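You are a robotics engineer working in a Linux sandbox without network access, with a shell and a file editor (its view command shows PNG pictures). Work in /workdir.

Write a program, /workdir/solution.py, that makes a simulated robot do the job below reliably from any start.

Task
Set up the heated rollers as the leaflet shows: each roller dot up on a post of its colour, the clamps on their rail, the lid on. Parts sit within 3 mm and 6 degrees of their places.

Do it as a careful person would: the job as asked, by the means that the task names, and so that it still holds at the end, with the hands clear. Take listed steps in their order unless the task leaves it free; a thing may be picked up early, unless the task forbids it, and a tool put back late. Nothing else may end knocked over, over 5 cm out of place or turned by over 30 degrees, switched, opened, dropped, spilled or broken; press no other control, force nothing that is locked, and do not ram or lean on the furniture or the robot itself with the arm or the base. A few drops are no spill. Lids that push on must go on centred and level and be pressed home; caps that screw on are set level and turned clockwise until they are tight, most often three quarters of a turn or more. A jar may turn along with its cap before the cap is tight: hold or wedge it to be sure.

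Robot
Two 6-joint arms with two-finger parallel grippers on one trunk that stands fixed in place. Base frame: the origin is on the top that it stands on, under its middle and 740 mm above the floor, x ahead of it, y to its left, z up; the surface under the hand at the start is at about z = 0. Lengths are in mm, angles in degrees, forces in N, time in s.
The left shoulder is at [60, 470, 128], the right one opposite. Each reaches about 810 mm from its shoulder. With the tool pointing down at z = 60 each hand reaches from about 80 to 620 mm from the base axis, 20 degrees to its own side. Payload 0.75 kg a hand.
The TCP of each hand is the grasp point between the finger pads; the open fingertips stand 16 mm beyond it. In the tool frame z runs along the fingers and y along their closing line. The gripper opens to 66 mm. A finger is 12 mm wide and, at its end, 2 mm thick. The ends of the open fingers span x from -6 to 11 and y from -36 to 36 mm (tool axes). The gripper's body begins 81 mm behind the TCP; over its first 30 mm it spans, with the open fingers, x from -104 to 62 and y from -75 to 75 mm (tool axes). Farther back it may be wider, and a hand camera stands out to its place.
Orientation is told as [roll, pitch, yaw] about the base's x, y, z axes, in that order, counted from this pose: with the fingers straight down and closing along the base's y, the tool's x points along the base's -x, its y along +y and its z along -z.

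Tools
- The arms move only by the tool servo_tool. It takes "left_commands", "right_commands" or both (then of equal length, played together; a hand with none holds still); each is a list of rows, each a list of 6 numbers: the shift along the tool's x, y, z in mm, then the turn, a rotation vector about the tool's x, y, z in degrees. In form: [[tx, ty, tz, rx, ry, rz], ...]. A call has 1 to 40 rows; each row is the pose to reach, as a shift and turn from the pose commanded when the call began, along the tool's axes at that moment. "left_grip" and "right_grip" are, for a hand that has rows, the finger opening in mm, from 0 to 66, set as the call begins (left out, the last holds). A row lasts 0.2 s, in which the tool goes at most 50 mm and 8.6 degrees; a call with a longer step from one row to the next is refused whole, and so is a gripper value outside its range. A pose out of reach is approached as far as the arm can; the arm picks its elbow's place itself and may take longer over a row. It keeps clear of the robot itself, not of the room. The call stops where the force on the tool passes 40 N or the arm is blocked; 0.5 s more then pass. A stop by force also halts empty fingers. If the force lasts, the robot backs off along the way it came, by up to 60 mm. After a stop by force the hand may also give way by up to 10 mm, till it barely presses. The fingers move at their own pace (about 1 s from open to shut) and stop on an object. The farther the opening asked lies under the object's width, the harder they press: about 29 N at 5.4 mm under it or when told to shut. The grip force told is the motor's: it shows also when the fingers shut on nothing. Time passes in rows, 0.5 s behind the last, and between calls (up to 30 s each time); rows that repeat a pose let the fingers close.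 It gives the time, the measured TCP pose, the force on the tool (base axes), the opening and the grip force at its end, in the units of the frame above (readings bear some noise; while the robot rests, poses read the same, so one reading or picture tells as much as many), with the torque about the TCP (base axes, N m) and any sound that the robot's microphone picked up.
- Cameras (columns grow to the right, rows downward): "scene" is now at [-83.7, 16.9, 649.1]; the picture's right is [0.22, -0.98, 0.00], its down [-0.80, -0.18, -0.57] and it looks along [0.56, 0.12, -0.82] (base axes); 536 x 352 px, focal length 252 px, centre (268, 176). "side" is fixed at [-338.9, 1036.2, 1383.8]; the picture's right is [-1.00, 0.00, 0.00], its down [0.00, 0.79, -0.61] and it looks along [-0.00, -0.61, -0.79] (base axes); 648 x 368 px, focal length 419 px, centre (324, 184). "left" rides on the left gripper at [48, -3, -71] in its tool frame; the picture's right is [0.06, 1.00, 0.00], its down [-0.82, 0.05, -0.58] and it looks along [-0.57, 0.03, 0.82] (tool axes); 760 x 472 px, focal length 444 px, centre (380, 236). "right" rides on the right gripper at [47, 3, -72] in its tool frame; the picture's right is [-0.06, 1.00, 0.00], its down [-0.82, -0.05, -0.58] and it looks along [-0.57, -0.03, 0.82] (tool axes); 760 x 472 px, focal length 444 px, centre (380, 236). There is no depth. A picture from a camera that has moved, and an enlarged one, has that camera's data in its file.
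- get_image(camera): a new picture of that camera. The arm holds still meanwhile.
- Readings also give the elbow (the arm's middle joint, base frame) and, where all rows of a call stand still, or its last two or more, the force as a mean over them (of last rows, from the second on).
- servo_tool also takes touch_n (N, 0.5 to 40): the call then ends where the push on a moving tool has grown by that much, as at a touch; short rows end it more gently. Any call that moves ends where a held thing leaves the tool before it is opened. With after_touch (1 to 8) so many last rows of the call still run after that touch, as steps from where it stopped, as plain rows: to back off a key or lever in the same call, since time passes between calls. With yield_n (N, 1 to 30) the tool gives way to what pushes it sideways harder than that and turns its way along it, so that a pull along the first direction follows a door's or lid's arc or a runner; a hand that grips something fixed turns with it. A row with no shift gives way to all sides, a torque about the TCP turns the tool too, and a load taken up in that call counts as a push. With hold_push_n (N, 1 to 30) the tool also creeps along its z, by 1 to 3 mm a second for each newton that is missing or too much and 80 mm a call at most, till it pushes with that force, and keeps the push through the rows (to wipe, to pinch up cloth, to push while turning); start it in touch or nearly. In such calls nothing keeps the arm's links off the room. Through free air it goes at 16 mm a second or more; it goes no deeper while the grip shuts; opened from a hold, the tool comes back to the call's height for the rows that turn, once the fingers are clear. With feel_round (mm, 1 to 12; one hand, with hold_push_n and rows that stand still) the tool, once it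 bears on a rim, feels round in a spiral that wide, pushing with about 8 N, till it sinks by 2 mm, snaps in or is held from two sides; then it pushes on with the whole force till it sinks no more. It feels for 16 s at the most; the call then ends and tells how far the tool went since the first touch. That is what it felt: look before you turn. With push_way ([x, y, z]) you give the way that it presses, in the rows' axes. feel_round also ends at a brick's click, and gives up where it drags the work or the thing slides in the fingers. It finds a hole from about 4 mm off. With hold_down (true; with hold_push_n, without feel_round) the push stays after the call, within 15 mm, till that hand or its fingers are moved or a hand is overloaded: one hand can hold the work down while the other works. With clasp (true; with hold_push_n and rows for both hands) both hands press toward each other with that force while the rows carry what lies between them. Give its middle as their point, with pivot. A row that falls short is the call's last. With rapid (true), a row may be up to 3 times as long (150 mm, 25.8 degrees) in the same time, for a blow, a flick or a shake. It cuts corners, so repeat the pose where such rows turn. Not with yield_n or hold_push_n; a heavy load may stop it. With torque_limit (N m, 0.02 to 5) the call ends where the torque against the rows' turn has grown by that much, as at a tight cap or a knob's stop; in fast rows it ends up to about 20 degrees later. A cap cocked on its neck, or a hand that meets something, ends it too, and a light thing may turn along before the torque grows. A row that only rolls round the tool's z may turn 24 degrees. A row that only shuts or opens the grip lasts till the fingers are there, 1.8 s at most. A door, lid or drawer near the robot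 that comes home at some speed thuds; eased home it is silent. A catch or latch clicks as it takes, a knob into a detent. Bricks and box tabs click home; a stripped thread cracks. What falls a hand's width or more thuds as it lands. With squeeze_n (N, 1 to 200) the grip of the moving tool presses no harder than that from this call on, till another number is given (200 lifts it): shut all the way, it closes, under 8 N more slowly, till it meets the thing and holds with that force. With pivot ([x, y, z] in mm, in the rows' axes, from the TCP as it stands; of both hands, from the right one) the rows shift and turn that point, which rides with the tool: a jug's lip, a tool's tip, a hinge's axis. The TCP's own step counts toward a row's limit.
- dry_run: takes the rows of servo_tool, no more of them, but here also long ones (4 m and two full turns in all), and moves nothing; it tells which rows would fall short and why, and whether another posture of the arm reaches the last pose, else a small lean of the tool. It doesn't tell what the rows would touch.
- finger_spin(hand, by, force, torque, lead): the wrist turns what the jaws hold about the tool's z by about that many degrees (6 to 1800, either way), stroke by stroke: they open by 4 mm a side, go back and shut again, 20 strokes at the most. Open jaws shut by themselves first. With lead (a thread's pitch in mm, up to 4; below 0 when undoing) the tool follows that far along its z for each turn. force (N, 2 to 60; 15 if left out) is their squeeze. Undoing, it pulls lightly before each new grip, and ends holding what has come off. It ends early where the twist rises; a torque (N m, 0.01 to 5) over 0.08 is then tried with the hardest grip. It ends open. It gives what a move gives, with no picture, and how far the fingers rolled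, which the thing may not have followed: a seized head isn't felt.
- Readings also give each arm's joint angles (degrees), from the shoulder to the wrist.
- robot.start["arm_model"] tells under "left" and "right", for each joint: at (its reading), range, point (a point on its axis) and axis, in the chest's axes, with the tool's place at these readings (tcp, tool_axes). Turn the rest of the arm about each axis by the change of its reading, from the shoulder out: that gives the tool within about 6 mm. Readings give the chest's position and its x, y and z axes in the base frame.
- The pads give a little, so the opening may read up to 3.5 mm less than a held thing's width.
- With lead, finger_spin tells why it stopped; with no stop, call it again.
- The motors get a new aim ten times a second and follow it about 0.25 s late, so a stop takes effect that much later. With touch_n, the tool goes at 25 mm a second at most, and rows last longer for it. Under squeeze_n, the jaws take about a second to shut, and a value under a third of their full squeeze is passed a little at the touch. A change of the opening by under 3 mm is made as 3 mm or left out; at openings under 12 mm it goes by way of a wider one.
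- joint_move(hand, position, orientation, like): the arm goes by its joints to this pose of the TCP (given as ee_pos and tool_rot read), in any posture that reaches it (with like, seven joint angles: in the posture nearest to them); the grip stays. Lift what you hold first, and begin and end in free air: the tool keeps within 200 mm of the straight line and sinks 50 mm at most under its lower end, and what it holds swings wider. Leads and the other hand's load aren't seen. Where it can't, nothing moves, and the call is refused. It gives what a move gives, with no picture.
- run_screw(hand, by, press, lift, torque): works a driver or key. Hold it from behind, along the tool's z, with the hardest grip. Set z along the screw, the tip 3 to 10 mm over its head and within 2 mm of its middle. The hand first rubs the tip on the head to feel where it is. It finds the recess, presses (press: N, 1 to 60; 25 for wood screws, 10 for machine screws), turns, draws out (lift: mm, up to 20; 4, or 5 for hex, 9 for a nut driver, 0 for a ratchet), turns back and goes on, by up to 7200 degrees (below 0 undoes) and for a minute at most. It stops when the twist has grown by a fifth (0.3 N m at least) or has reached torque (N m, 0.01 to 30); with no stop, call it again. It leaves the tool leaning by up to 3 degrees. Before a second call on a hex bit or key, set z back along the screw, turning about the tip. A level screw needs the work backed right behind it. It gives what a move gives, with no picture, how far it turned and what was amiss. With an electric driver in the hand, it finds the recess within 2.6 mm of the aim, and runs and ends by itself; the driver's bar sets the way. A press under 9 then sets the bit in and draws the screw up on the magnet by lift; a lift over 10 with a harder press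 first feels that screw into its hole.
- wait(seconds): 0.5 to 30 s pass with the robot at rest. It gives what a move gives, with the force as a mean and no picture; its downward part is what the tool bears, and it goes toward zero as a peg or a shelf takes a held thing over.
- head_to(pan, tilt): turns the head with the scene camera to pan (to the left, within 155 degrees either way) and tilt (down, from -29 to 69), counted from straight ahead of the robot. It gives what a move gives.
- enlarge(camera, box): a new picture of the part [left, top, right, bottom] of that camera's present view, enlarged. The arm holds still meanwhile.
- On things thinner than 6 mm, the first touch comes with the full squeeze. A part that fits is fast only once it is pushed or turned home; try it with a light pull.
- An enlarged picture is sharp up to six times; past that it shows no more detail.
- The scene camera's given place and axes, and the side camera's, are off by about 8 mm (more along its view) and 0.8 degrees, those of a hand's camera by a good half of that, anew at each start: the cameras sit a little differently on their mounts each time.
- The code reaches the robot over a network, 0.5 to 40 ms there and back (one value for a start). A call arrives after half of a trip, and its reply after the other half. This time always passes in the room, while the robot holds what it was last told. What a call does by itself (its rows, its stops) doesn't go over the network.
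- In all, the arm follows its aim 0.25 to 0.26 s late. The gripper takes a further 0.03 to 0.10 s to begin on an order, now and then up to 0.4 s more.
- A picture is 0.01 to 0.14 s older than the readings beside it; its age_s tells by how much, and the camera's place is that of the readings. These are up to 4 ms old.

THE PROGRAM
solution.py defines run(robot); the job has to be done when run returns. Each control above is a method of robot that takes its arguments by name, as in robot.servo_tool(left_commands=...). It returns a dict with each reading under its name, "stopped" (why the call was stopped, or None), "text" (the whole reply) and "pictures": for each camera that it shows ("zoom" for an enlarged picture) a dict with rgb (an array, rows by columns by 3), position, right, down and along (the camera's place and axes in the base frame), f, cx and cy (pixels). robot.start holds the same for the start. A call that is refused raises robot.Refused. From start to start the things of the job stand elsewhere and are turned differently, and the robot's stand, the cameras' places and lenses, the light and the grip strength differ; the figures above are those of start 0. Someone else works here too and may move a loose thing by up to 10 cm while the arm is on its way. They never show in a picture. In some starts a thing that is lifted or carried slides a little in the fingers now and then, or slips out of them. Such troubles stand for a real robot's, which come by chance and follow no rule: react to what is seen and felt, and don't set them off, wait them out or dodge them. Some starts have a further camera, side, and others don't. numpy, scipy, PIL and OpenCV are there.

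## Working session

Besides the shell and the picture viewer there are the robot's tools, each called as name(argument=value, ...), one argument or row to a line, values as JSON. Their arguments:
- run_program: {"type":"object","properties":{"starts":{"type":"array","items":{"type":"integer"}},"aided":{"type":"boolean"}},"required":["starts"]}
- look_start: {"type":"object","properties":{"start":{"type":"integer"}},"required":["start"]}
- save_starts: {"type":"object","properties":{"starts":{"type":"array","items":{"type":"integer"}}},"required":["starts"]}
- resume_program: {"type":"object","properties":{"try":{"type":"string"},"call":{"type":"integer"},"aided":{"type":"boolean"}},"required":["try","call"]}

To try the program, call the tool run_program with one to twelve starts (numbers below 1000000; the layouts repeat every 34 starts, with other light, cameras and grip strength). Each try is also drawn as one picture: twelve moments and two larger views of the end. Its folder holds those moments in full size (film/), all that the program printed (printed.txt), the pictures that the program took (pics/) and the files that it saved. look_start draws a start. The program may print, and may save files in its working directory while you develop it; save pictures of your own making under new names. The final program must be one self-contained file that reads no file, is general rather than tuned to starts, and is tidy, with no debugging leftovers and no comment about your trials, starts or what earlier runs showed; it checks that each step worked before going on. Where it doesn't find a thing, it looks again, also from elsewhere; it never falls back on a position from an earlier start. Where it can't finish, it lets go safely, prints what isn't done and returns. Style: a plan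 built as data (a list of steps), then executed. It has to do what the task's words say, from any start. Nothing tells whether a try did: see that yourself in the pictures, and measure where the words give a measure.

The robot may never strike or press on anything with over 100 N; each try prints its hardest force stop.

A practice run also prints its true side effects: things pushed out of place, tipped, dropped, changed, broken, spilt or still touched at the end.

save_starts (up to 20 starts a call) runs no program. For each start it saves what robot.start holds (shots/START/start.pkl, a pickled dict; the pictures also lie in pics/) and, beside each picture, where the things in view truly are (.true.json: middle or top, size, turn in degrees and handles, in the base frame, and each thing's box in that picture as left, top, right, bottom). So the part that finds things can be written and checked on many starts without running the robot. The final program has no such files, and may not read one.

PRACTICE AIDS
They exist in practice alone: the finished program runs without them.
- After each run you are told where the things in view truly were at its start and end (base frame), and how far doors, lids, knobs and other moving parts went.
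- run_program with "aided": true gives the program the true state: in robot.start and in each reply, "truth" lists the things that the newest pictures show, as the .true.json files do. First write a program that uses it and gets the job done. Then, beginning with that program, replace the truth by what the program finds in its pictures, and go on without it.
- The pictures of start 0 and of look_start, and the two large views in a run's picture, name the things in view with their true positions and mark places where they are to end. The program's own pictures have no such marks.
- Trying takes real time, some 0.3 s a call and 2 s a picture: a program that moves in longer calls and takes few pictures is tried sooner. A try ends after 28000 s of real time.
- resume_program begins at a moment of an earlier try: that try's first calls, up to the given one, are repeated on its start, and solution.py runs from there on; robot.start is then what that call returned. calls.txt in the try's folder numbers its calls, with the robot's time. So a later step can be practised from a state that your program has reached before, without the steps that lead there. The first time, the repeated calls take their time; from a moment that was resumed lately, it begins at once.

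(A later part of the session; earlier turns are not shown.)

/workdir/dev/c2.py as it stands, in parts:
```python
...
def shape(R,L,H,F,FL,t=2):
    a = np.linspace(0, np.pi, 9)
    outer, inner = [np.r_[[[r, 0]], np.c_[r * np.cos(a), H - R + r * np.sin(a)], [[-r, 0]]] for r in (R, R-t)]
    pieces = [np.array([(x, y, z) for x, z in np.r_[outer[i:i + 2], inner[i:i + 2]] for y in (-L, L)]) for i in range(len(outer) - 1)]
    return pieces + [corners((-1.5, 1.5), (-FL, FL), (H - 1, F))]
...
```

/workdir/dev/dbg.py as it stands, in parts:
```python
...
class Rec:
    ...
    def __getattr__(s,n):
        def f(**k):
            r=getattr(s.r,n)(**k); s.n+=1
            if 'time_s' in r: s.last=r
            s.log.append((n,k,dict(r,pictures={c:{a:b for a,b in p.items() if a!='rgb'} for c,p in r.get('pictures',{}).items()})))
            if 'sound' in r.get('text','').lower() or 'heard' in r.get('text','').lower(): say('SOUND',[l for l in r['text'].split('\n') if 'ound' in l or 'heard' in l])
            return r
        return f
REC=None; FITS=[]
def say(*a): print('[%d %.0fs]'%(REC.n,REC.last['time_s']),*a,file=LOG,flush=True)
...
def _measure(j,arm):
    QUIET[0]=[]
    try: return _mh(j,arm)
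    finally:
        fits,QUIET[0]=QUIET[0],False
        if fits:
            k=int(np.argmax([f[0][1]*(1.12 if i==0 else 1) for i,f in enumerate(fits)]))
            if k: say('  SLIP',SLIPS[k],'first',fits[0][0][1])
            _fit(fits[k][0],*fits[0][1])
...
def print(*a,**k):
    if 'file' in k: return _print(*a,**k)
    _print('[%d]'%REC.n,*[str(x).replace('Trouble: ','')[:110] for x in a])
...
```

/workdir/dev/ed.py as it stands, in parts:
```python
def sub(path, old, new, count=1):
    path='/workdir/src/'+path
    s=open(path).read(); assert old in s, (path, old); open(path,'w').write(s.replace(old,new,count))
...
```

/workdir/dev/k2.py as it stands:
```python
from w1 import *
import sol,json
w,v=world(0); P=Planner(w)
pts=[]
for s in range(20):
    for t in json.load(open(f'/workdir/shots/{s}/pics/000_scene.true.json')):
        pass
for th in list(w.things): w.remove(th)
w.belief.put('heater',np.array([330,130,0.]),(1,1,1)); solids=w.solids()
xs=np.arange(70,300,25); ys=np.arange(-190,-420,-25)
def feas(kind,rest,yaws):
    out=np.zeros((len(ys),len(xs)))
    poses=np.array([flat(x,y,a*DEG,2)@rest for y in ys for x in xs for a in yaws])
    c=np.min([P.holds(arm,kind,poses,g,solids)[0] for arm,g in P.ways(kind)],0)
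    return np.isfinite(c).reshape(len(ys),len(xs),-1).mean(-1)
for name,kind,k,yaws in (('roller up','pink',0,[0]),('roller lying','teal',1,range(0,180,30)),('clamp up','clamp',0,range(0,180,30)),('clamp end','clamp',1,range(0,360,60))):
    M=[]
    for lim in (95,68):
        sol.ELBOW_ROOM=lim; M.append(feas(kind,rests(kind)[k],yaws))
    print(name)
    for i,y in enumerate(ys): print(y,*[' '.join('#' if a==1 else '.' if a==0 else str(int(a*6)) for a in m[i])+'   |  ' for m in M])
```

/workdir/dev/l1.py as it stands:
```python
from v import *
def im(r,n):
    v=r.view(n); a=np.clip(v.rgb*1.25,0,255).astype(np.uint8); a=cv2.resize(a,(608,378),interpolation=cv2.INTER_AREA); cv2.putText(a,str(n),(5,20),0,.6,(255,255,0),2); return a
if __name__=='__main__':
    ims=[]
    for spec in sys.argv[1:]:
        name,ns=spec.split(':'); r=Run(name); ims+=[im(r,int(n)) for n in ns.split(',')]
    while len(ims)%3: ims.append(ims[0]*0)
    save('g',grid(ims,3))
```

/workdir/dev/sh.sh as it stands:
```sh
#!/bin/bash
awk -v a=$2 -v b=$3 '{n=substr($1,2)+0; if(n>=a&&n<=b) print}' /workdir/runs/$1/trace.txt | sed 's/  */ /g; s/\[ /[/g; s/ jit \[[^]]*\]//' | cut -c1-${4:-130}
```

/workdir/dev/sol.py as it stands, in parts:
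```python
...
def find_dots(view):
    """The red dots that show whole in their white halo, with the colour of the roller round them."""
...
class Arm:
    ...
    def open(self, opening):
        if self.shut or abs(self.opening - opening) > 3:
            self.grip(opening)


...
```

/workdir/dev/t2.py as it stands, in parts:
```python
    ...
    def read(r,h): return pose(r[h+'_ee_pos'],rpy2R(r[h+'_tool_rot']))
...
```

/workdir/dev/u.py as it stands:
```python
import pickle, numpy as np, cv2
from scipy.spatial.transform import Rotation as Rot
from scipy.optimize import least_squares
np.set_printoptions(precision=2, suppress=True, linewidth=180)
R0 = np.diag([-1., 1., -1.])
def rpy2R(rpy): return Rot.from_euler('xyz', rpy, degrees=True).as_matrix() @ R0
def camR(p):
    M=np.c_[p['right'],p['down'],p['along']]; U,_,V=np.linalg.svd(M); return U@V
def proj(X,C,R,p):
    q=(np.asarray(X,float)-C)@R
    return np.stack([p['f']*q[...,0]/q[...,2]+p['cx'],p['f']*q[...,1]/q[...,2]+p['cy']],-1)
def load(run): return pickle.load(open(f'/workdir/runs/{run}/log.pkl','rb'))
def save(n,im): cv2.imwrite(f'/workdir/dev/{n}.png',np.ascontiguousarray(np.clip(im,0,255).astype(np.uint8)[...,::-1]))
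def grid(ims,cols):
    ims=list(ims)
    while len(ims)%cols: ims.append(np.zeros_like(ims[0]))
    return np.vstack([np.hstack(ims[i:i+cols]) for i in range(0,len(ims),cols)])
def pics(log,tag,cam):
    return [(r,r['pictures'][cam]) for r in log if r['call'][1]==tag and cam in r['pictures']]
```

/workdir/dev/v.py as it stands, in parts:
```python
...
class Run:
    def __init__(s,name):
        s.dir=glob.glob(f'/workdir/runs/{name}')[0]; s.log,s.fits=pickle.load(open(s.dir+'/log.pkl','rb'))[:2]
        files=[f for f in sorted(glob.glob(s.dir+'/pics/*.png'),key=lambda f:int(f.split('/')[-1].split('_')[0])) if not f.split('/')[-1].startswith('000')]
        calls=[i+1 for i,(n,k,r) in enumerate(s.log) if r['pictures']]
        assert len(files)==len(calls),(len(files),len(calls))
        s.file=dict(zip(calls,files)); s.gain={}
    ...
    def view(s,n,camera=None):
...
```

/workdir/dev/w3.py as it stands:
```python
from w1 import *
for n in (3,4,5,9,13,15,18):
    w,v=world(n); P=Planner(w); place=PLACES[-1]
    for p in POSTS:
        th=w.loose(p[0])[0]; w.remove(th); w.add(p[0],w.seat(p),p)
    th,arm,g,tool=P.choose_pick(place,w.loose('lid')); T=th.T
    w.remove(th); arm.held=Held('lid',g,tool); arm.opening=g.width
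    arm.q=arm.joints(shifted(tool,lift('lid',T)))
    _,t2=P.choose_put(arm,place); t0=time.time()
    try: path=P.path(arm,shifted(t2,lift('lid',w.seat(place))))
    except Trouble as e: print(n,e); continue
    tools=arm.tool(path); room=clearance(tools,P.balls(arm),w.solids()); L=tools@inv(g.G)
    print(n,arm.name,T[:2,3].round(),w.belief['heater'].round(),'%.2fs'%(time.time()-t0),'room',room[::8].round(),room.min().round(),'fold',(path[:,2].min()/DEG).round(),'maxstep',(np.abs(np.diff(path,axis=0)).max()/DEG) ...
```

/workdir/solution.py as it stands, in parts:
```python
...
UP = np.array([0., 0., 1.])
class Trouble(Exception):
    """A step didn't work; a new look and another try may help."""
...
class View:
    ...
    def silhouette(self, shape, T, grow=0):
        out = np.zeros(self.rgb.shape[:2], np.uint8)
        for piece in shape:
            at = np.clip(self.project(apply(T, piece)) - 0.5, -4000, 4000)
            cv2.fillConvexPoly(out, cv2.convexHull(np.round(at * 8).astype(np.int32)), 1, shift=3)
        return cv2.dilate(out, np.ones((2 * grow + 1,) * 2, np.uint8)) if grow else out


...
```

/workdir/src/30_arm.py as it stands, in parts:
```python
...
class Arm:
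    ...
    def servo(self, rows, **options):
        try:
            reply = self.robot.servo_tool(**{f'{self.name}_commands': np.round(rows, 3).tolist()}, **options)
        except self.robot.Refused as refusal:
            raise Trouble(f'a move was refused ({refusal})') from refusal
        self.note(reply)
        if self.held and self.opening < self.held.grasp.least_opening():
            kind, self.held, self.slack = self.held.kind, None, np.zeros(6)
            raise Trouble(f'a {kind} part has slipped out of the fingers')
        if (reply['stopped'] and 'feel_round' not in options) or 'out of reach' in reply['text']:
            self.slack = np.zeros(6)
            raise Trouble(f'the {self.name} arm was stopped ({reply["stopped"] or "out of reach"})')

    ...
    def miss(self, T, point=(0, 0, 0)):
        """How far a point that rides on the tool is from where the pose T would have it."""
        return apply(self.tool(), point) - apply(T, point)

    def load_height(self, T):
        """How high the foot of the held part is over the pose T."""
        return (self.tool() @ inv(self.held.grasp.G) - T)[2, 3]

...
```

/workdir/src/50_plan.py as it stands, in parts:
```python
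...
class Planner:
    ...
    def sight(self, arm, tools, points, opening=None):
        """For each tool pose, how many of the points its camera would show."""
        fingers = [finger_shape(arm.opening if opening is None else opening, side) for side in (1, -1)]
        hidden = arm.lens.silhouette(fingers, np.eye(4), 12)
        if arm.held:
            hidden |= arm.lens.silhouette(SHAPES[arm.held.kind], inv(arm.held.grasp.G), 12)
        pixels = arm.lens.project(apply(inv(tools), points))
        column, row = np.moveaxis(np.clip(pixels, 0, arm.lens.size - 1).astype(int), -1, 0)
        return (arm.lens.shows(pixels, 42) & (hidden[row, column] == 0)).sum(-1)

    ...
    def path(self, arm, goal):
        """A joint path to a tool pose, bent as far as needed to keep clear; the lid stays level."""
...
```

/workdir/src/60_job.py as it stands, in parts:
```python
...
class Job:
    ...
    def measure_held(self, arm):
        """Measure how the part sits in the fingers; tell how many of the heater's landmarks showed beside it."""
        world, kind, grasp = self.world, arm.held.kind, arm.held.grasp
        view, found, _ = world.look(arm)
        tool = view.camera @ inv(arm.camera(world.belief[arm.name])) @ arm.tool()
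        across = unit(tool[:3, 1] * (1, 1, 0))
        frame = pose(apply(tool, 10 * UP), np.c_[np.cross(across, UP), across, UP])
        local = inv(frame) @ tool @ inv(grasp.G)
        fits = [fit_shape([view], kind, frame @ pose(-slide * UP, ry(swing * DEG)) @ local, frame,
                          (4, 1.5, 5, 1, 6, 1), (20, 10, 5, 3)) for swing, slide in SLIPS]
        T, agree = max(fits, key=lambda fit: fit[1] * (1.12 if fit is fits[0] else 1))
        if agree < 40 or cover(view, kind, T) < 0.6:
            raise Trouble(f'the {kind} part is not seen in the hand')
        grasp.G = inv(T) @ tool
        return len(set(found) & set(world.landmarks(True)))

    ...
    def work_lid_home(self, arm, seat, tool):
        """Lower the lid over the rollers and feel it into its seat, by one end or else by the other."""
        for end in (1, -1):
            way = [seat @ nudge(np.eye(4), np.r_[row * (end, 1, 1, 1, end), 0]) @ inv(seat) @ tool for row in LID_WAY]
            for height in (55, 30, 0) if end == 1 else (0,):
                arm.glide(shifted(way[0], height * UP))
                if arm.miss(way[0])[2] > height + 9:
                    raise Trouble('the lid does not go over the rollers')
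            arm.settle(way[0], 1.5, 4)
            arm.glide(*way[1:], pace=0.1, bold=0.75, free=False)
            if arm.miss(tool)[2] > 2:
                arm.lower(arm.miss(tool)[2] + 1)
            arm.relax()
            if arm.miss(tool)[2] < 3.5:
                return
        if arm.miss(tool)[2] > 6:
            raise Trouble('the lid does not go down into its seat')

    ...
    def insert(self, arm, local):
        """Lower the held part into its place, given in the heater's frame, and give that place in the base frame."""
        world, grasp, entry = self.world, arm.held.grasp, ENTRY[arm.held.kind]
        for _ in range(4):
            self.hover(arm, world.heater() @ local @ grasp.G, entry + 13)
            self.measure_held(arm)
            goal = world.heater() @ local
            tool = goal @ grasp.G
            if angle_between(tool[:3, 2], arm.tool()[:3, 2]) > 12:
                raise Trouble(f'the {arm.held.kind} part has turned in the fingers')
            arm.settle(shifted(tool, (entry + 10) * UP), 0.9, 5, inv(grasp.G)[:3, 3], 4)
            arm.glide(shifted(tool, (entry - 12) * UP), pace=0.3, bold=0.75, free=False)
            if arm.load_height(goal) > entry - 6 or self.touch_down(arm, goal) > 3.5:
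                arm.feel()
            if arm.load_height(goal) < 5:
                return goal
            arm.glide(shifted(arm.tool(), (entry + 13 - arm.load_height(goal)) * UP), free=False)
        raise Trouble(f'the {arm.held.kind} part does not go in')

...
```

```bash
cd /workdir/dev && sed -i 's/world(0)/world(4)/' k2.py && python k2.py; python - <<'EOF'
import json
for s in range(20):
    tr=json.load(open(f'/workdir/shots/{s}/pics/000_scene.true.json'))['things']
    print(s,[(t['name'].split()[1][:2],*[round(c) for c in t['centre']]) for t in tr if 'heater' not in t['name'] and t['centre'][0]<300 and not (abs(t['centre'][0]-281)<2 and t['centre'][1]>-190)],end='; ')
EOF
```

```text
roller up
-190 # # # # # # # # # #   |   # # # # # # # # # #   |  
-215 # # # # # # # # # #   |   # # # # # # # # # #   |  
-240 # # # # # # # # # #   |   # # # # # # # # # #   |  
-265 # # # # # # # # # #   |   # # # # # # # # # #   |  
-290 # # # # # # # # # #   |   # # # # # # # # # #   |  
-315 # # # # # # # # # #   |   # # # # # # # # # #   |  
-340 # # # # # # # # # #   |   # # # # # # # # # #   |  
-365 . . # # # # # # # #   |   . . # # # # # # # #   |  
-390 . . . . # # # # # #   |   . . . . # # # # # #   |  
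-415 . . . . # # # # # #   |   . . . . # # # # # #   |  
roller lying
-190 # # # # # # # # # #   |   # # # # # # # # # #   |  
-215 # # # # # # # # # #   |   # # # # # # # # # #   |  
-240 # # # # # # # # # #   |   # # # # # # # # # #   |  
-265 # # # # # # # # # #   |   # # # # # # # # # #   |  
-290 # # # # # # # # # #   |   # # # # # # # # # #   |  
-315 # # # # # # # # # #   |   # # # # # # # # # #   |  
-340 5 # # # # # # # # #   |   5 # # # # # # # # #   |  
-365 1 2 3 5 # # # # # #   |   1 2 3 5 # # # # # #   |  
-390 . . . 3 # # # # # #   |   . . . 3 # # # # # #   |  
-415 . . . . 3 # # # # #   |   . . . . 3 # # # # #   |  
clamp up
-190 # # # # # # # # # #   |   # # # # # # # # # #   |  
-215 # # # # # # # # # #   |   # # # # # # # # # #   |  
-240 # # # # # # # # # #   |   # # # # # # # # # #   |  
-265 # # # # # # # # # #   |   # # # # # # # # # #   |  
-290 # # # # # # # # # #   |   # # # # # # # # # #   |  
-315 # # # # # # # # # #   |   # # # # # # # # # #   |  
-340 5 # # # # # # # # #   |   5 # # # # # # # # #   |  
-365 . . . # # # # # # #   |   . . . # # # # # # #   |  
-390 . . . . # # # # # #   |   . . . . # # # # # #   |  
-415 . . . . . # # # # #   |   . . . . . # # # # #   |  
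clamp end
-190 4 5 5 5 5 # # # # #   |   4 5 5 5 5 5 5 5 5 5   |  
-215 4 5 5 5 5 # 5 5 5 5   |   4 4 5 5 4 5 5 5 5 5   |  
-240 4 4 4 4 4 5 5 5 5 5   |   4 4 4 4 4 5 5 5 5 5   |  
-265 3 3 4 4 4 4 5 5 5 5   |   3 3 4 4 4 4 5 5 5 5   |  
-290 3 3 4 4 4 4 4 5 5 5   |   3 3 4 4 4 4 4 5 5 5   |  
-315 3 3 3 4 4 4 4 5 5 5   |   3 3 3 4 4 4 4 5 5 5   |  
-340 3 3 3 3 3 3 3 4 5 5   |   3 3 3 3 3 3 3 4 5 5   |  
-365 . . 2 3 3 3 3 3 4 5   |   . . 2 3 3 3 3 3 4 5   |  
-390 . . . 1 3 3 3 3 4 4   |   . . . 1 3 3 3 3 4 4   |  
-415 . . . . 2 3 3 3 4 4   |   . . . . 2 3 3 3 4 4   |  
0 [('pi', 128, -263, 31), ('te', 133, -325, 31), ('ro', 191, -275, 19)]; 1 [('pi', 121, -345, 31), ('te', 267, -229, 35), ('ro', 74, -248, 19)]; 2 [('pi', 114, -209, 31), ('te', 182, -413, 31), ('ro', 196, -246, 19)]; 3 [('pi', 187, -281, 13), ('te', 201, -361, 10), ('ro', 266, -251, 23)]; 4 [('pi', 198, -205, 31), ('te', 133, -371, 31), ('ro', 238, -283, 21)]; 5 [('pi', 276, -250, 35), ('te', 277, -389, 35), ('ro', 196, -385, 19)]; 6 [('pi', 183, -249, 31), ('te', 278, -248, 35), ('ro', 203, -364, 19)]; 7 [('pi', 192, -280, 31), ('te', 201, -224, 31), ('ro', 251, -253, 21)]; 8 [('pi', 194, -397, 31), ('te', 230, -201, 31), ('ro', 141, -309, 19)]; 9 [('pi', 184, -409, 31), ('te', 127, -236, 31), ('ro', 85, -191, 19)]; 10 [('pi', 191, -383, 31), ('te', 282, -240, 35), ('ro', 201, -232, 19)]; 11 [('pi', 209, -368, 31), ('te', 139, -214, 31), ('ro', 207, -278, 19)]; 12 [('pi', 137, -345, 31), ('te', 283, -386, 35), ('ro', 99, -237, 19)]; 13 [('pi', 178, -268, 31), ('te', 176, -349, 31), ('ro', 139, -329, 19)]; 14 [('pi', 183, -208, 31), ('te', 208, -405, 31), ('ro', 198, -261, 19)]; 15 [('pi', 290, -234, 35), ('te', 190, -362, 10), ('ro', 271, -295, 23)]; 16 [('pi', 138, -288, 31), ('te', 217, -236, 31),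 ('ro', 281, -383, 23)]; 17 [('pi', 151, -293, 31), ('te', 267, -261, 35), ('ro', 146, -199, 19)]; 18 [('pu', 231, -185, 35), ('pu', 289, -285, 35), ('pi', 289, -235, 35), ('pi', 225, -264, 35), ('te', 289, -185, 35), ('te', 146, -243, 31), ('ro', 128, -315, 19), ('ro', 289, -383, 23)]; 19 [('pi', 229, -205, 31), ('te', 260, -384, 35), ('ro', 195, -335, 19)]; 
```

```bash
cd /workdir && dev/sh.sh 025_start15 481 530 125 | grep -v -e SURVEY; echo; dev/sh.sh 025_start19 418 448 125 | grep -v -e cover -e SURVEY; echo; dev/sh.sh 025_start1 24 42 135 | grep -v -e cover; grep -h SLIP runs/025_*/trace.txt | wc -l
```

```text
[485 764s] fit lid agree 129 d [-3.4 0.8 -0.1] [-0. 0.1 -0.7] at [354.3 405.7 52.4]
[485 764s] PICK ('lid', 0.0, 0.0) l at [354.3 405.6 -0.1] lean 5 w 13.6
[486 770s] travel l [233.6 201.4 150.9] lean 60 q [-78. 20. 96. 38. 111. -140.] miss [4.2 -1.4 2.2]
[487 771s] grip 37.6 -> 37.5 0.1
[488 771s] look l marks 0 found 0 heater 0 res 0.0/0.0 H [320.9 50.4 98.6]
[488 771s] fit lid agree 133 d [-1.5 -1.1 1.4] [-0.3 0.5 0.5] at [352.8 404.6 53.8]
[488 771s] PICK ('lid', 0.0, 0.0) l at [352.3 404.3 1.3] lean 5 w 13.6
[489 779s] glide l z125 miss [-1.6 2.1 3.1] rot [0.6 0.3 0.1] F [0.2 -0.3 1.4]
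[490 780s] glide l z125 miss [-1. 0.7 -2.8] rot [-0. 0.2 0. ] F [-0.8 -0.8 0.3]
[491 780s] cover 0.81
[492 782s] glide l z107 miss [-0. 0.5 -0.4] rot [-0.1 0. 0.1] F [0.8 0.7 0.6]
[493 783s] grip 0 -> 0.0 16.6
[493 783s] TROUBLE the fingers have not shut on a lid part
[494 784s] grip 12.0 -> 12.1 0.0
[495 786s] glide l z152 miss [-0.6 -0. 3.4] rot [-0.1 -0.3 -0.1] F [1.5 0.4 -1.5]
[504 788s] fit lid agree 118 d [-1.5 0.7 -0.1] [-0. 0. -0.8] at [436.2 422.3 52.4]
[504 788s] PICK ('lid', 0.0, 0.0) l at [436.2 422.3 -0.1] lean 5 w 13.6
[505 794s] travel l [239. 228.6 159.2] lean 60 q [-81. 10. 110. 45. 102. -134.] miss [0.4 -1.8 3. ]
[506 795s] grip 37.6 -> 38.1 0.0
[507 795s] look l marks 0 found 0 heater 0 res 0.0/0.0 H [320.9 50.4 98.6]
[507 795s] fit lid agree 116 d [-1.5 -0.8 1.4] [-0.2 0.5 0.1] at [434.8 421.5 53.8]
[507 795s] PICK ('lid', 0.0, 0.0) l at [434.3 421.2 1.3] lean 5 w 13.6
[508 803s] glide l z125 miss [-1.6 1.5 2.5] rot [0.1 -0.5 0.4] F [-0.5 -0.8 2.2]
[509 804s] glide l z125 miss [-0.5 0. -0.9] rot [-0.1 0. -0.2] F [-3. 1.1 0.6]
[510 804s] cover 0.94
[511 806s] glide l z107 miss [-0.3 0. -0.5] rot [-0.1 0. -0.1] F [0.5 1. 0.2]
[512 807s] grip 0 -> 13.6 23.0
[513 810s] glide l z240 miss [-1.4 0.9 0.8] rot [0.1 -0.2 -0.2] F [-2.9 0. -5.8]
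[516 811s] fit lid agree 102 d [0.1 2.2 -1.5] [0. -0.9 0. ] at [434.6 422.9 186.8]
[516 811s] PUT ('lid', 0.0, 0.0) home [321.3 48.3 145.1] lean 5
[516 811s] PATH room 25 ends 60 25 fold 49
[517 816s] travel l [321.3 48.3 240.1] lean 5 q [-58. 26. 49. -2. 101. 24.] miss [-2.5 2.2 5.4]
[518 817s] glide l z222 miss [3. -0.1 -3.4] rot [0.3 -0.5 0. ] F [4.3 -5.6 -0.8]
[519 818s] glide l z197 miss [-0.8 0.9 -0.2] rot [0.3 -0.2 0.1] F [3.6 -4.5 -1.4]
[520 820s] glide l z167 miss [-0.2 -2.1 5.1] rot [-0.3 -0.2 -0. ] F [-1. -0.9 -1.9]
[521 821s] glide l z167 miss [-0.6 -0.3 -2.9] rot [-0. -0. -0.1] F [-1. 0.4 -1.4]
[522 825s] glide l z143 miss [-1.8 -2.2 7.9] rot [-0.6 -1.3 -0.3] F [-2.7 1.6 2.3]
[523 826s] glide l z144 miss [0.3 -0.1 6.3] rot [-0.5 -0.1 0. ] F [-4.4 4.3 11.7]
[524 827s] relax [321.9 46.4 150.4] F [1.5 -4.7 2.7]
[525 829s] glide l z167 miss [1.1 1.8 -1.1] rot [0.5 -0.7 -0.1] F [-3. 4.8 -4.6]
[526 830s] glide l z167 miss [1. 1. 0.8] rot [-0.1 -0.1 0.2] F [-2.6 4.3 -4.1]
[527 834s] glide l z143 miss [-1.2 -1.1 8. ] rot [-0.7 -0.5 -0.2] F [-3.7 4.7 -0.4]
[528 835s] glide l z144 miss [0.3 -0.5 6.4] rot [-0.7 -0.3 0. ] F [-0.7 1.6 10.2]
[529 836s] relax [322.2 47.1 150.4] F [-1.1 1.5 -3.9]
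[530 837s] grip 37.6 -> 37.5 0.1

[418 626s] grip 15.0 -> 15.3 0.0
[419 628s] glide r z97 miss [0.5 0.1 -0.8] rot [-0.2 0.1 0.3] F [0.9 0. -2.2]
[419 628s] PICK ('clamp', 109.0, 46.5) l at [135. -75. -0.] lean 0 w 3.0
[421 636s] travel l [170. -52.8 145.5] lean 0 q [-76. 38. 47. -5. 95. 11.] miss [-1.1 -1.9 5.5]
[422 636s] look l marks 1 found 1 heater 1 res 0.0/0.0 H [318.3 26.1 27.8]
[422 636s] fit clamp agree 84 d [-0.6 -0.9 -0.9] [-0.4 -1.9 0.5] at [135.8 -73.3 20. ]
[422 636s] fit clamp agree 84 d [0.7 1.4 0.4] [-0.4 -2. 0.5] at [135.7 -73.6 19.3]
[422 636s] PICK ('clamp', 109.0, 46.5) l at [136.4 -73.4 1.2] lean 2 w 3.0
[423 639s] glide l z65 miss [1.3 -0. 0.5] rot [-0. -0.2 -0.3] F [0.7 -0.8 0.8]
[425 641s] glide l z47 miss [0.8 0.5 -1.4] rot [0.1 -0. 0. ] F [-0.9 1.8 0.7]
[426 642s] grip 0 -> 2.2 33.4
[427 644s] glide l z124 miss [0.4 -0.4 -3. ] rot [-0.2 -0.1 -0.1] F [0.1 2.9 -1. ]
[427 644s] PUT ('clamp', 109.0, 46.5) home [393.7 116.8 91.3] lean 0
[428 648s] travel l [393.7 116.8 216.3] lean 0 q [-44. 27. 53. -6. 102. 15.] miss [-0.4 3.2 4.1]
[429 648s] look l marks 7 found 5 heater 5 res 0.0/0.0 H [318.2 26.1 27.8]
[429 648s] SLIP (38, 0) first 95
[429 648s] fit clamp agree 107 d [2.1 -0.6 -2.4] [1. 13. -0.4] at [391.8 122.1 194.7]
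[430 651s] glide l z124 miss [1.3 -3.4 1.5] rot [-0.4 -0.4 -0.1] F [-0.4 -1. 1.6]
[431 651s] look l marks 1 found 1 heater 1 res 0.0/0.0 H [318.2 26.1 27.8]
[431 651s] fit clamp agree 108 d [-2.4 0.2 0.7] [-0. -13.2 0.2] at [394.9 113.5 101.1]
[431 651s] TROUBLE the clamp part has turned in the fingers
[432 653s] glide l z181 miss [0.1 -0.4 -4. ] rot [0.1 0.5 0.1] F [-0.2 -0.2 -1.1]
[441 658s] fit lid agree 124 d [-5.7 -1.1 -0.1] [-0. 0.2 -0.4] at [359.9 353.7 52.4]
[441 658s] PUT ('clamp', 109.0, 46.5) home [392. 118.7 91.9] lean 1
[442 666s] travel l [403.7 96.6 171.9] lean 1 q [-45. 31. 56. -5. 94. -166.] miss [1.3 -0.1 -0.7]
[443 666s] look l marks 3 found 3 heater 3 res 0.1/0.1 H [318.3 26.1 27.8]
[443 666s] fit clamp agree 108 d [0.1 0.5 0.3] [-0.6 0. 0.2] at [406. 95.9 147.1]
[444 668s] glide l z122 miss [-1.4 0.9 -0.8] rot [-0.1 0.4 0.3] F [1.4 -1.8 1.9]
[445 668s] look l marks 1 found 1 heater 1 res 0.0/0.0 H [318.3 26.1 27.8]
[445 668s] fit clamp agree 105 d [-0.2 0. 0.4] [-0.4 -0.2 -0.2] at [391.6 119. 97.6]
[446 670s] glide l z119 miss [-0.4 -0.2 -1.3] rot [0.2 0.3 0.1] F [0.4 0.5 1.5]
[447 672s] glide l z97 miss [-0.1 -0.9 0.3] rot [0.1 0.2 0. ] F [-0.5 0.7 2. ]
[448 673s] glide l z91 miss [0.6 0.4 0.8] rot [-0.2 -0.1 -0. ] F [0.4 -0.4 6.9]

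[24 40s] travel r [348.9 -253.7 262. ] lean 10 q [33. 7. 75. 5. 107. 34.] miss [-0.5 -1.6 3.1]
[25 40s] look r marks 10 found 10 heater 0 res 0.0/0.1 H [281.3 95.2 -21.1]
[26 42s] travel r [414.4 -339.2 98.1] lean 30 q [27. -4. 127. -26. 33. 45.] miss [-1.2 -1. -2.9]
[27 43s] grip 45.0 -> 45.1 0.0
[28 43s] look r marks 0 found 0 heater 0 res 0.0/0.0 H [281.3 95.2 -21.1]
[28 43s] TROUBLE a purple roller is not where it was
[29 45s] glide r z153 miss [1.2 -0.5 1.8] rot [-0.4 0. -0.1] F [1. 0. -2.3]
[38 48s] fit lid agree 114 d [0.2 1.1 -0.1] [0. 0. 0.2] at [345.7 394.3 52.4]
[38 48s] SURVEY H [281.4 95.2 -21.1] missing {} scene [1.8 3. 21.4 -0.2 -0.4 -0.6] [('clamp', array([69.7, -246.4, 2. ])), ('clamp', ar
[38 48s] PICK ('purple', -106.0, 43.0) r at [278.1 -184.6 2. ] lean 30 w 33.0
[39 54s] travel r [284.5 -180.9 110.3] lean 30 q [47. 24. 84. 8. 101. 16.] miss [-0.8 0. 2.4]
[40 54s] look r marks 3 found 3 heater 0 res 0.0/0.1 H [281.5 95.3 -21.1]
[40 54s] PICK ('purple', -106.0, 43.0) r at [277.6 -184. 2.3] lean 30 w 33.0
[41 56s] glide r z74 miss [-0.8 0.2 -2.8] rot [-0.1 0.1 -0.2] F [-0.3 0.4 0.9]
12
```

```bash
cd /workdir/dev && grep GAPES ../runs/025_*/trace.txt | sed 's/  */ /g; s/..\/runs\///; s/\/trace.txt//' | cut -c1-140; grep -h relax ../runs/025_*/trace.txt; cat > l3.py <<'EOF'
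# the lid checks of runs, cropped to the joint
from v import *
import re
ims=[]
for pat in sys.argv[1:]:
  for d in sorted(glob.glob('/workdir/runs/'+pat)):
    name=d.split('/')[-1]; r=Run(name)
    for n in [int(m) for m in re.findall(r'\[(\d+) \d+s\]\s+GAPES',open(d+'/trace.txt').read())][-2:]:
        v=r.view(n); h,w=v.rgb.shape[:2]; a=np.clip(v.rgb*1.25,0,255).astype(np.uint8)[:int(h*.55)]
        a=cv2.resize(a,(500,170),interpolation=cv2.INTER_AREA); cv2.putText(a,name[4:]+':%d'%n,(5,16),0,.5,(255,255,0),2); ims.append(a)
while len(ims)%4: ims.append(ims[0]*0)
save('g',grid(ims,4))
EOF
python l1.py $(for s in 15 1; do echo -n "025_start$s:"; grep GAPES ../runs/025_start$s/trace.txt | sed 's/^\[\([0-9]*\).*/\1/' | paste -sd,; done) $(echo -n "021_start8:491,493")
```

```text
025_start1:[522 808s] GAPES False [0. 0. 0. 0. 0. 0. 0. 0. 0. 0. 0. 0. 0. 0. 0.] depth 0.05
025_start1:[524 812s] GAPES False [0. 0. 0. 0. 0. 0. 0. 0. 0. 0. 0. 0. 0. 0. 0.] depth 0.06
025_start12:[425 666s] GAPES False [0. 0. 0. 0. 0. 0. 0. 0. 0. 0. 0. 0. 0. 0. 0.] depth 0.04
025_start12:[427 670s] GAPES False [0. 0. 0. 0. 0. 0. 0. 0. 0. 0. 0. 0. 0. 0. 0.] depth 0.04
025_start14:[421 601s] GAPES False [0. 0. 0. 0. 0. 0. 0. 0. 0. 0. 0. 0. 0. 0. 0.] depth 0.02
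025_start14:[423 606s] GAPES False [0. 0. 0. 0. 0. 0. 0. 0. 0. 0. 0. 0. 0. 0. 0.] depth 0.05
025_start15:[533 841s] GAPES False [0. 0. 0. 0. 0. 0. 0. 0. 0. 0. 0. 0. 0. 0. 0.] depth 0.03
025_start15:[535 845s] GAPES False [0. 0. 0. 0. 0. 0. 0. 0. 0. 0. 0. 0. 0. 0. 0.] depth 0.02
025_start16:[472 739s] GAPES False [1. 0. 0. 0. 0. 0. 0. 0. 0. 0. 0. 0. 0. 0. 0.] depth 0.04
025_start16:[474 742s] GAPES False [0. 0. 0. 0. 0. 0. 0. 0. 0. 0. 0. 0. 0. 0. 0.] depth 0.04
025_start17:[447 690s] GAPES False [0. 0. 0. 0. 0. 0. 0. 0. 0. 0. 0. 0. 0. 0. 0.] depth 0.05
025_start17:[449 695s] GAPES False [0. 0. 0. 0. 0. 0. 0. 0. 0. 0. 0. 0. 0. 0. 0.] depth 0.04
025_start19:[487 736s] GAPES False [0. 0. 0. 0. 0. 0. 0. 0. 0. 0. 0. 0. 0. 0. 0.] depth 0.05
025_start19:[489 740s] GAPES False [0. 0. 0. 0. 0. 0. 0. 0. 0. 0. 0. 0. 0. 0. 0.] depth 0.03
025_start7:[587 987s] GAPES False [0. 0. 0. 0. 0. 0. 0. 0. 0. 0. 0. 0. 0. 0. 0.] depth 0.04
025_start7:[589 992s] GAPES False [0. 0. 0. 0. 0. 0. 0. 0. 0. 0. 0. 0. 0. 0. 0.] depth 0.02
[518 802s]    relax [283.1  93.2 147.4] F [ 1.  -2.7 -2.6]
[421 660s]    relax [299.1  71.1 145.6] F [-1.6  1.1 -0.8]
[417 597s]    relax [278.4  -8.2 147.7] F [ 1.9 -5.5  1.8]
[524 827s]    relax [321.9  46.4 150.4] F [ 1.5 -4.7  2.7]
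[529 836s]    relax [322.2  47.1 150.4] F [-1.1  1.5 -3.9]
[468 734s]    relax [319.2  44.6 145.2] F [ 0.3 -0.8 -3.7]
[443 686s]    relax [341.7  29.3 148.5] F [ 2.6 -1.4  0.7]
[482 726s]    relax [313.6  21.9 145.2] F [ 0.9 -0.8  0.2]
[583 983s]    relax [358.9 117.7 147.7] F [ 0.4  0.8 -4. ]
```

View /workdir/dev/g.png

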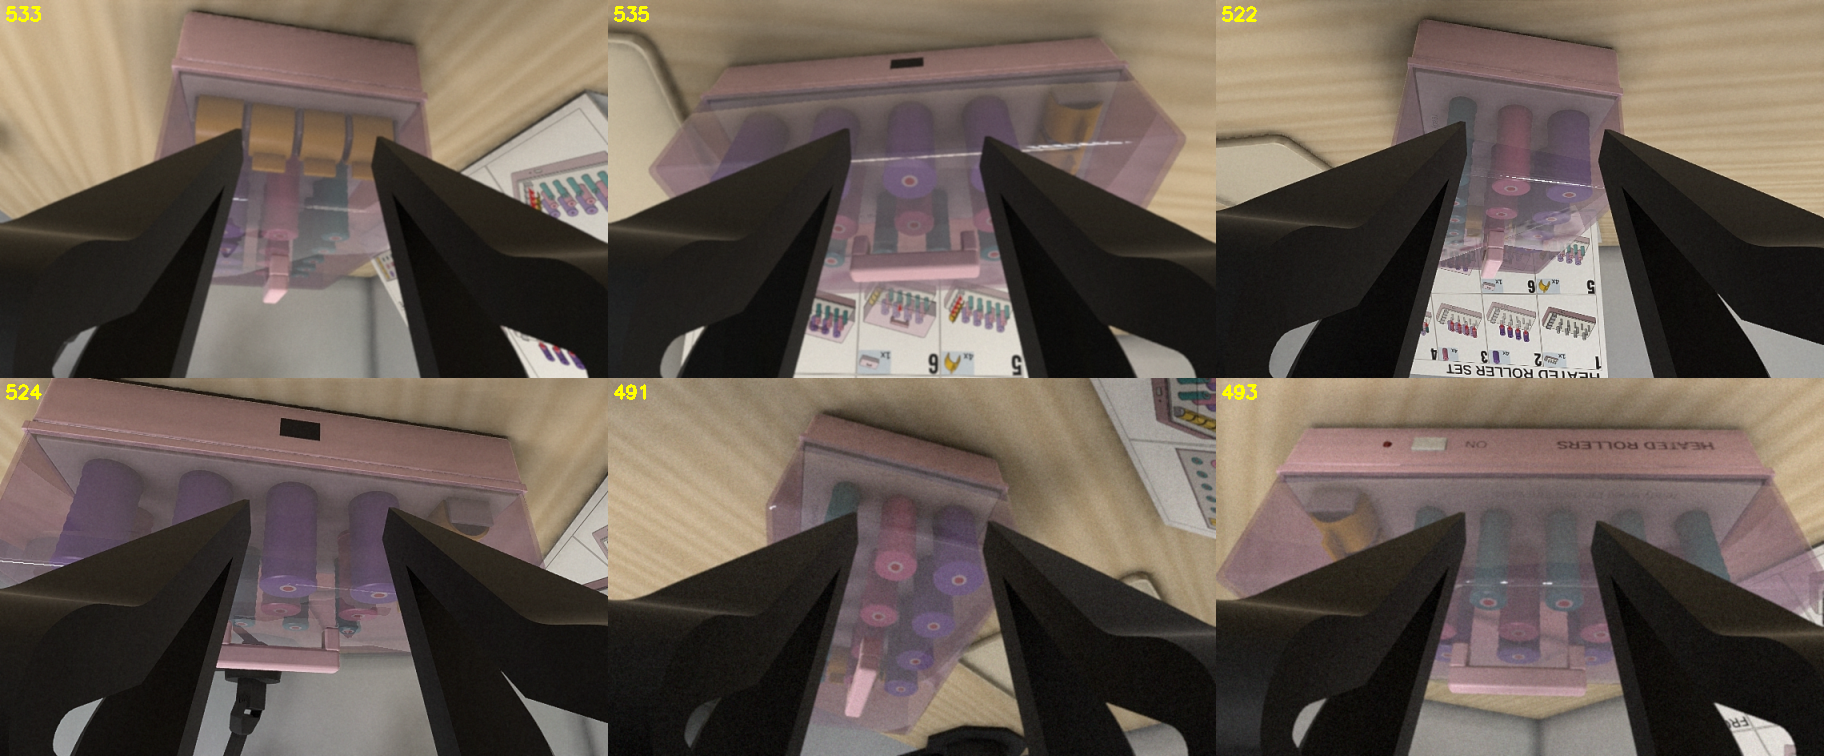

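```bash
cd /workdir/dev && python - <<'EOF'
from v import *
r=Run('025_start1'); v=r.view(28)
print(find_dots(v))
save('g',np.clip(v.rgb*1.25,0,255).astype(np.uint8))
EOF
../dev/sh.sh 025_start1 9 13 160 | grep PICK; grep -h SLIP ../runs/025_*/trace.txt | sed 's/  */ /g' | paste -sd' '
```

```text
[]
[10 4s] PICK ('purple', -106.0, 43.0) r at [441.9 -339.2 2. ] lean 30 w 33.0
[440 681s] SLIP (0, 8) first 125 [478 745s] SLIP (25, 0) first 93 [303 446s] SLIP (38, 8) first 131 [325 477s] SLIP (25, 0) first 149 [348 521s] SLIP (25, 0) first 158 [350 524s] SLIP (-25, 0) first 156 [364 500s] SLIP (-12, 8) first 48 [360 545s] SLIP (25, 8) first 132 [429 677s] SLIP (25, 0) first 129 [129 205s] SLIP (-25, 0) first 101 [209 324s] SLIP (-12, 0) first 93 [429 648s] SLIP (38, 0) first 95
```

View /workdir/dev/g.png

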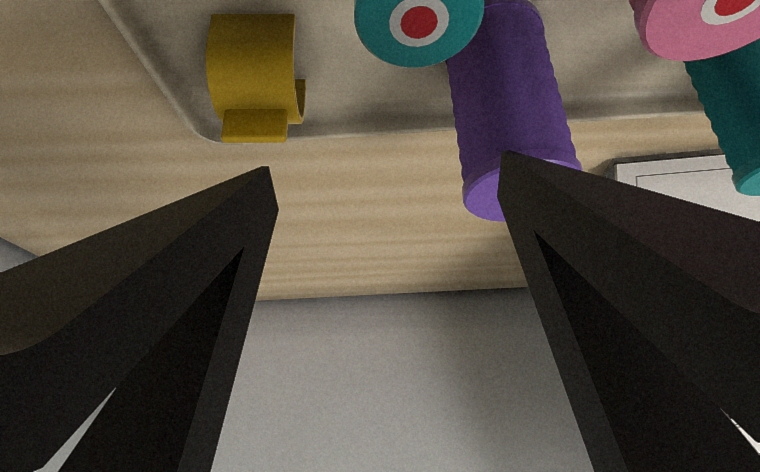

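```bash
cd /workdir/dev && cat > /tmp/e.py <<'EOF'
import sys; sys.path.insert(0,'/workdir/dev')
from ed import *
sub('30_arm.py',"""        if (reply['stopped'] and 'feel_round' not in options) or 'out of reach' in reply['text']:
""","""        if (reply['stopped'] and 'feel_round' not in options) or ('out of reach' in reply['text'] and np.any(rows)):
""")
sub('60_job.py',"(1.12 if fit is fits[0] else 1)","(1.2 if fit is fits[0] else 1)")
sub('60_job.py',"(entry + 13 - arm.load_height(goal)) * UP), free=False)","(entry + 40 - arm.load_height(goal)) * UP))")
sub('60_job.py',"""        if arm.miss(tool)[2] > 6:
            raise Trouble('the lid does not go down into its seat')""","""        if arm.miss(tool)[2] > 10:
            raise Trouble('the lid does not go down into its seat')""")
sub('50_plan.py',"hidden = arm.lens.silhouette(fingers, np.eye(4), 12)","hidden = arm.lens.silhouette(fingers, np.eye(4), 18)")
s=open('/workdir/dev/dbg.py').read()
s=s.replace("(1.12 if i==0","(1.2 if i==0").replace("            return r\n        return f","""            if 'leant' in r.get('text',''): say('LEANT',[l for l in r['text'].split('\\n') if 'leant' in l]); print('LEANT')
            return r
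        return f""")
open('/workdir/dev/dbg.py','w').write(s)
EOF
python /tmp/e.py && cd .. && ./build.sh dev/dbg.py && python -c "import ast;ast.parse(open('solution.py').read())" && grep -c LEANT solution.py && cd dev && python w2.py 3 9 18 | cut -c1-700 && python w3.py
```

```text
1
3 22s pu r0>0/6 | pu r10>10/5 | pu r10>10/4 | pu r20>20/3 | pi r0>0/5 | pi r0>0/5 | pi r0>0/5 | pi r30>60(185,-150) r10>10/4 | te r0>0/5 | te r0>0/5 | te r0>0/5 | te r0>0/5 | te r52>40/5 | cl r0>0/4 | cl r10>10/4 | cl r20>20/6 | cl r30>30/5 | li l30>30/0
9 17s pu r0>0/6 | pu r0>0/5 | pu r10>10/4 | pu r20>20/5 | pi r0>0/5 | pi r0>0/7 | pi r20>20/6 | pi r30>30/5 | te r0>0/7 | te r10>10/5 | te r10>10/5 | te r20>20/5 | te r30>30/5 | cl r0>0(135,0) l0>0/5 | cl r0>0(135,0) l0>0/5 | cl r0>0(135,0) l0>0/5 | cl r0>0(135,0) l0>0/5 | li l5>5/0
18 16s pu r0>0/5 | pu r0>0/5 | pu r10>10/6 | pu r10>10/5 | pi r10>10/5 | pi r10>10/7 | pi r20>20/6 | pi r20>20/5 | te r10>10/5 | te r20>20/6 | te r20>20/5 | te r30>30/6 | te r30>30/5 | cl r40>40/1 | cl r0>0(160,-25) l0>0/6 | cl r0>0(160,-25) l0>0/5 | cl r0>0(160,-75) l10>10/5 | li l0>0/0
3 left [394. 243.] [326. -30.  -3.] 0.10s room [60. 52. 50. 38. 50. 25.] 25.0 fold 33.0 maxstep 6.0 z 135.0 160.0 tilt 0.0 endmiss [ 0. -0.  0.]
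4 left [437. 409.] [296. 146.  20.] 0.10s room [60. 59. 29. 50. 50. 25.] 25.0 fold 77.0 maxstep 2.0 z 135.0 160.0 tilt 0.1 endmiss [ 0. -0. -0.]
5 left [373. 402.] [306. 105.  18.] 0.05s room [60. 51. 35. 44. 58. 25.] 25.0 fold 59.0 maxstep 2.0 z 135.0 185.0 tilt 0.0 endmiss [-0. -0.  0.]
9 left [321. 353.] [314.  39.  87.] 0.03s room [60. 52. 34. 37. 50. 25.] 25.0 fold 46.0 maxstep 2.0 z 135.0 160.0 tilt 0.1 endmiss [0. 0. 0.]
13 left [338. 296.] [343. -45. 180.] 0.10s room [60. 60. 60. 41. 48. 25.] 25.0 fold 37.0 maxstep 17.0 z 135.0 160.0 tilt 0.0 endmiss [ 0. -0. -0.]
15 left [348. 403.] [317.  48.  99.] 0.09s room [60. 60. 44. 50. 50. 25.] 25.0 fold 50.0 maxstep 2.0 z 135.0 160.0 tilt 0.1 endmiss [ 0. -0. -0.]
18 left [363. 412.] [220.  81. 136.] 0.03s room [60. 60. 35. 50. 50. 25.] 25.0 fold 71.0 maxstep 1.0 z 135.0 160.0 tilt 0.1 endmiss [ 0. -0.  0.]
```

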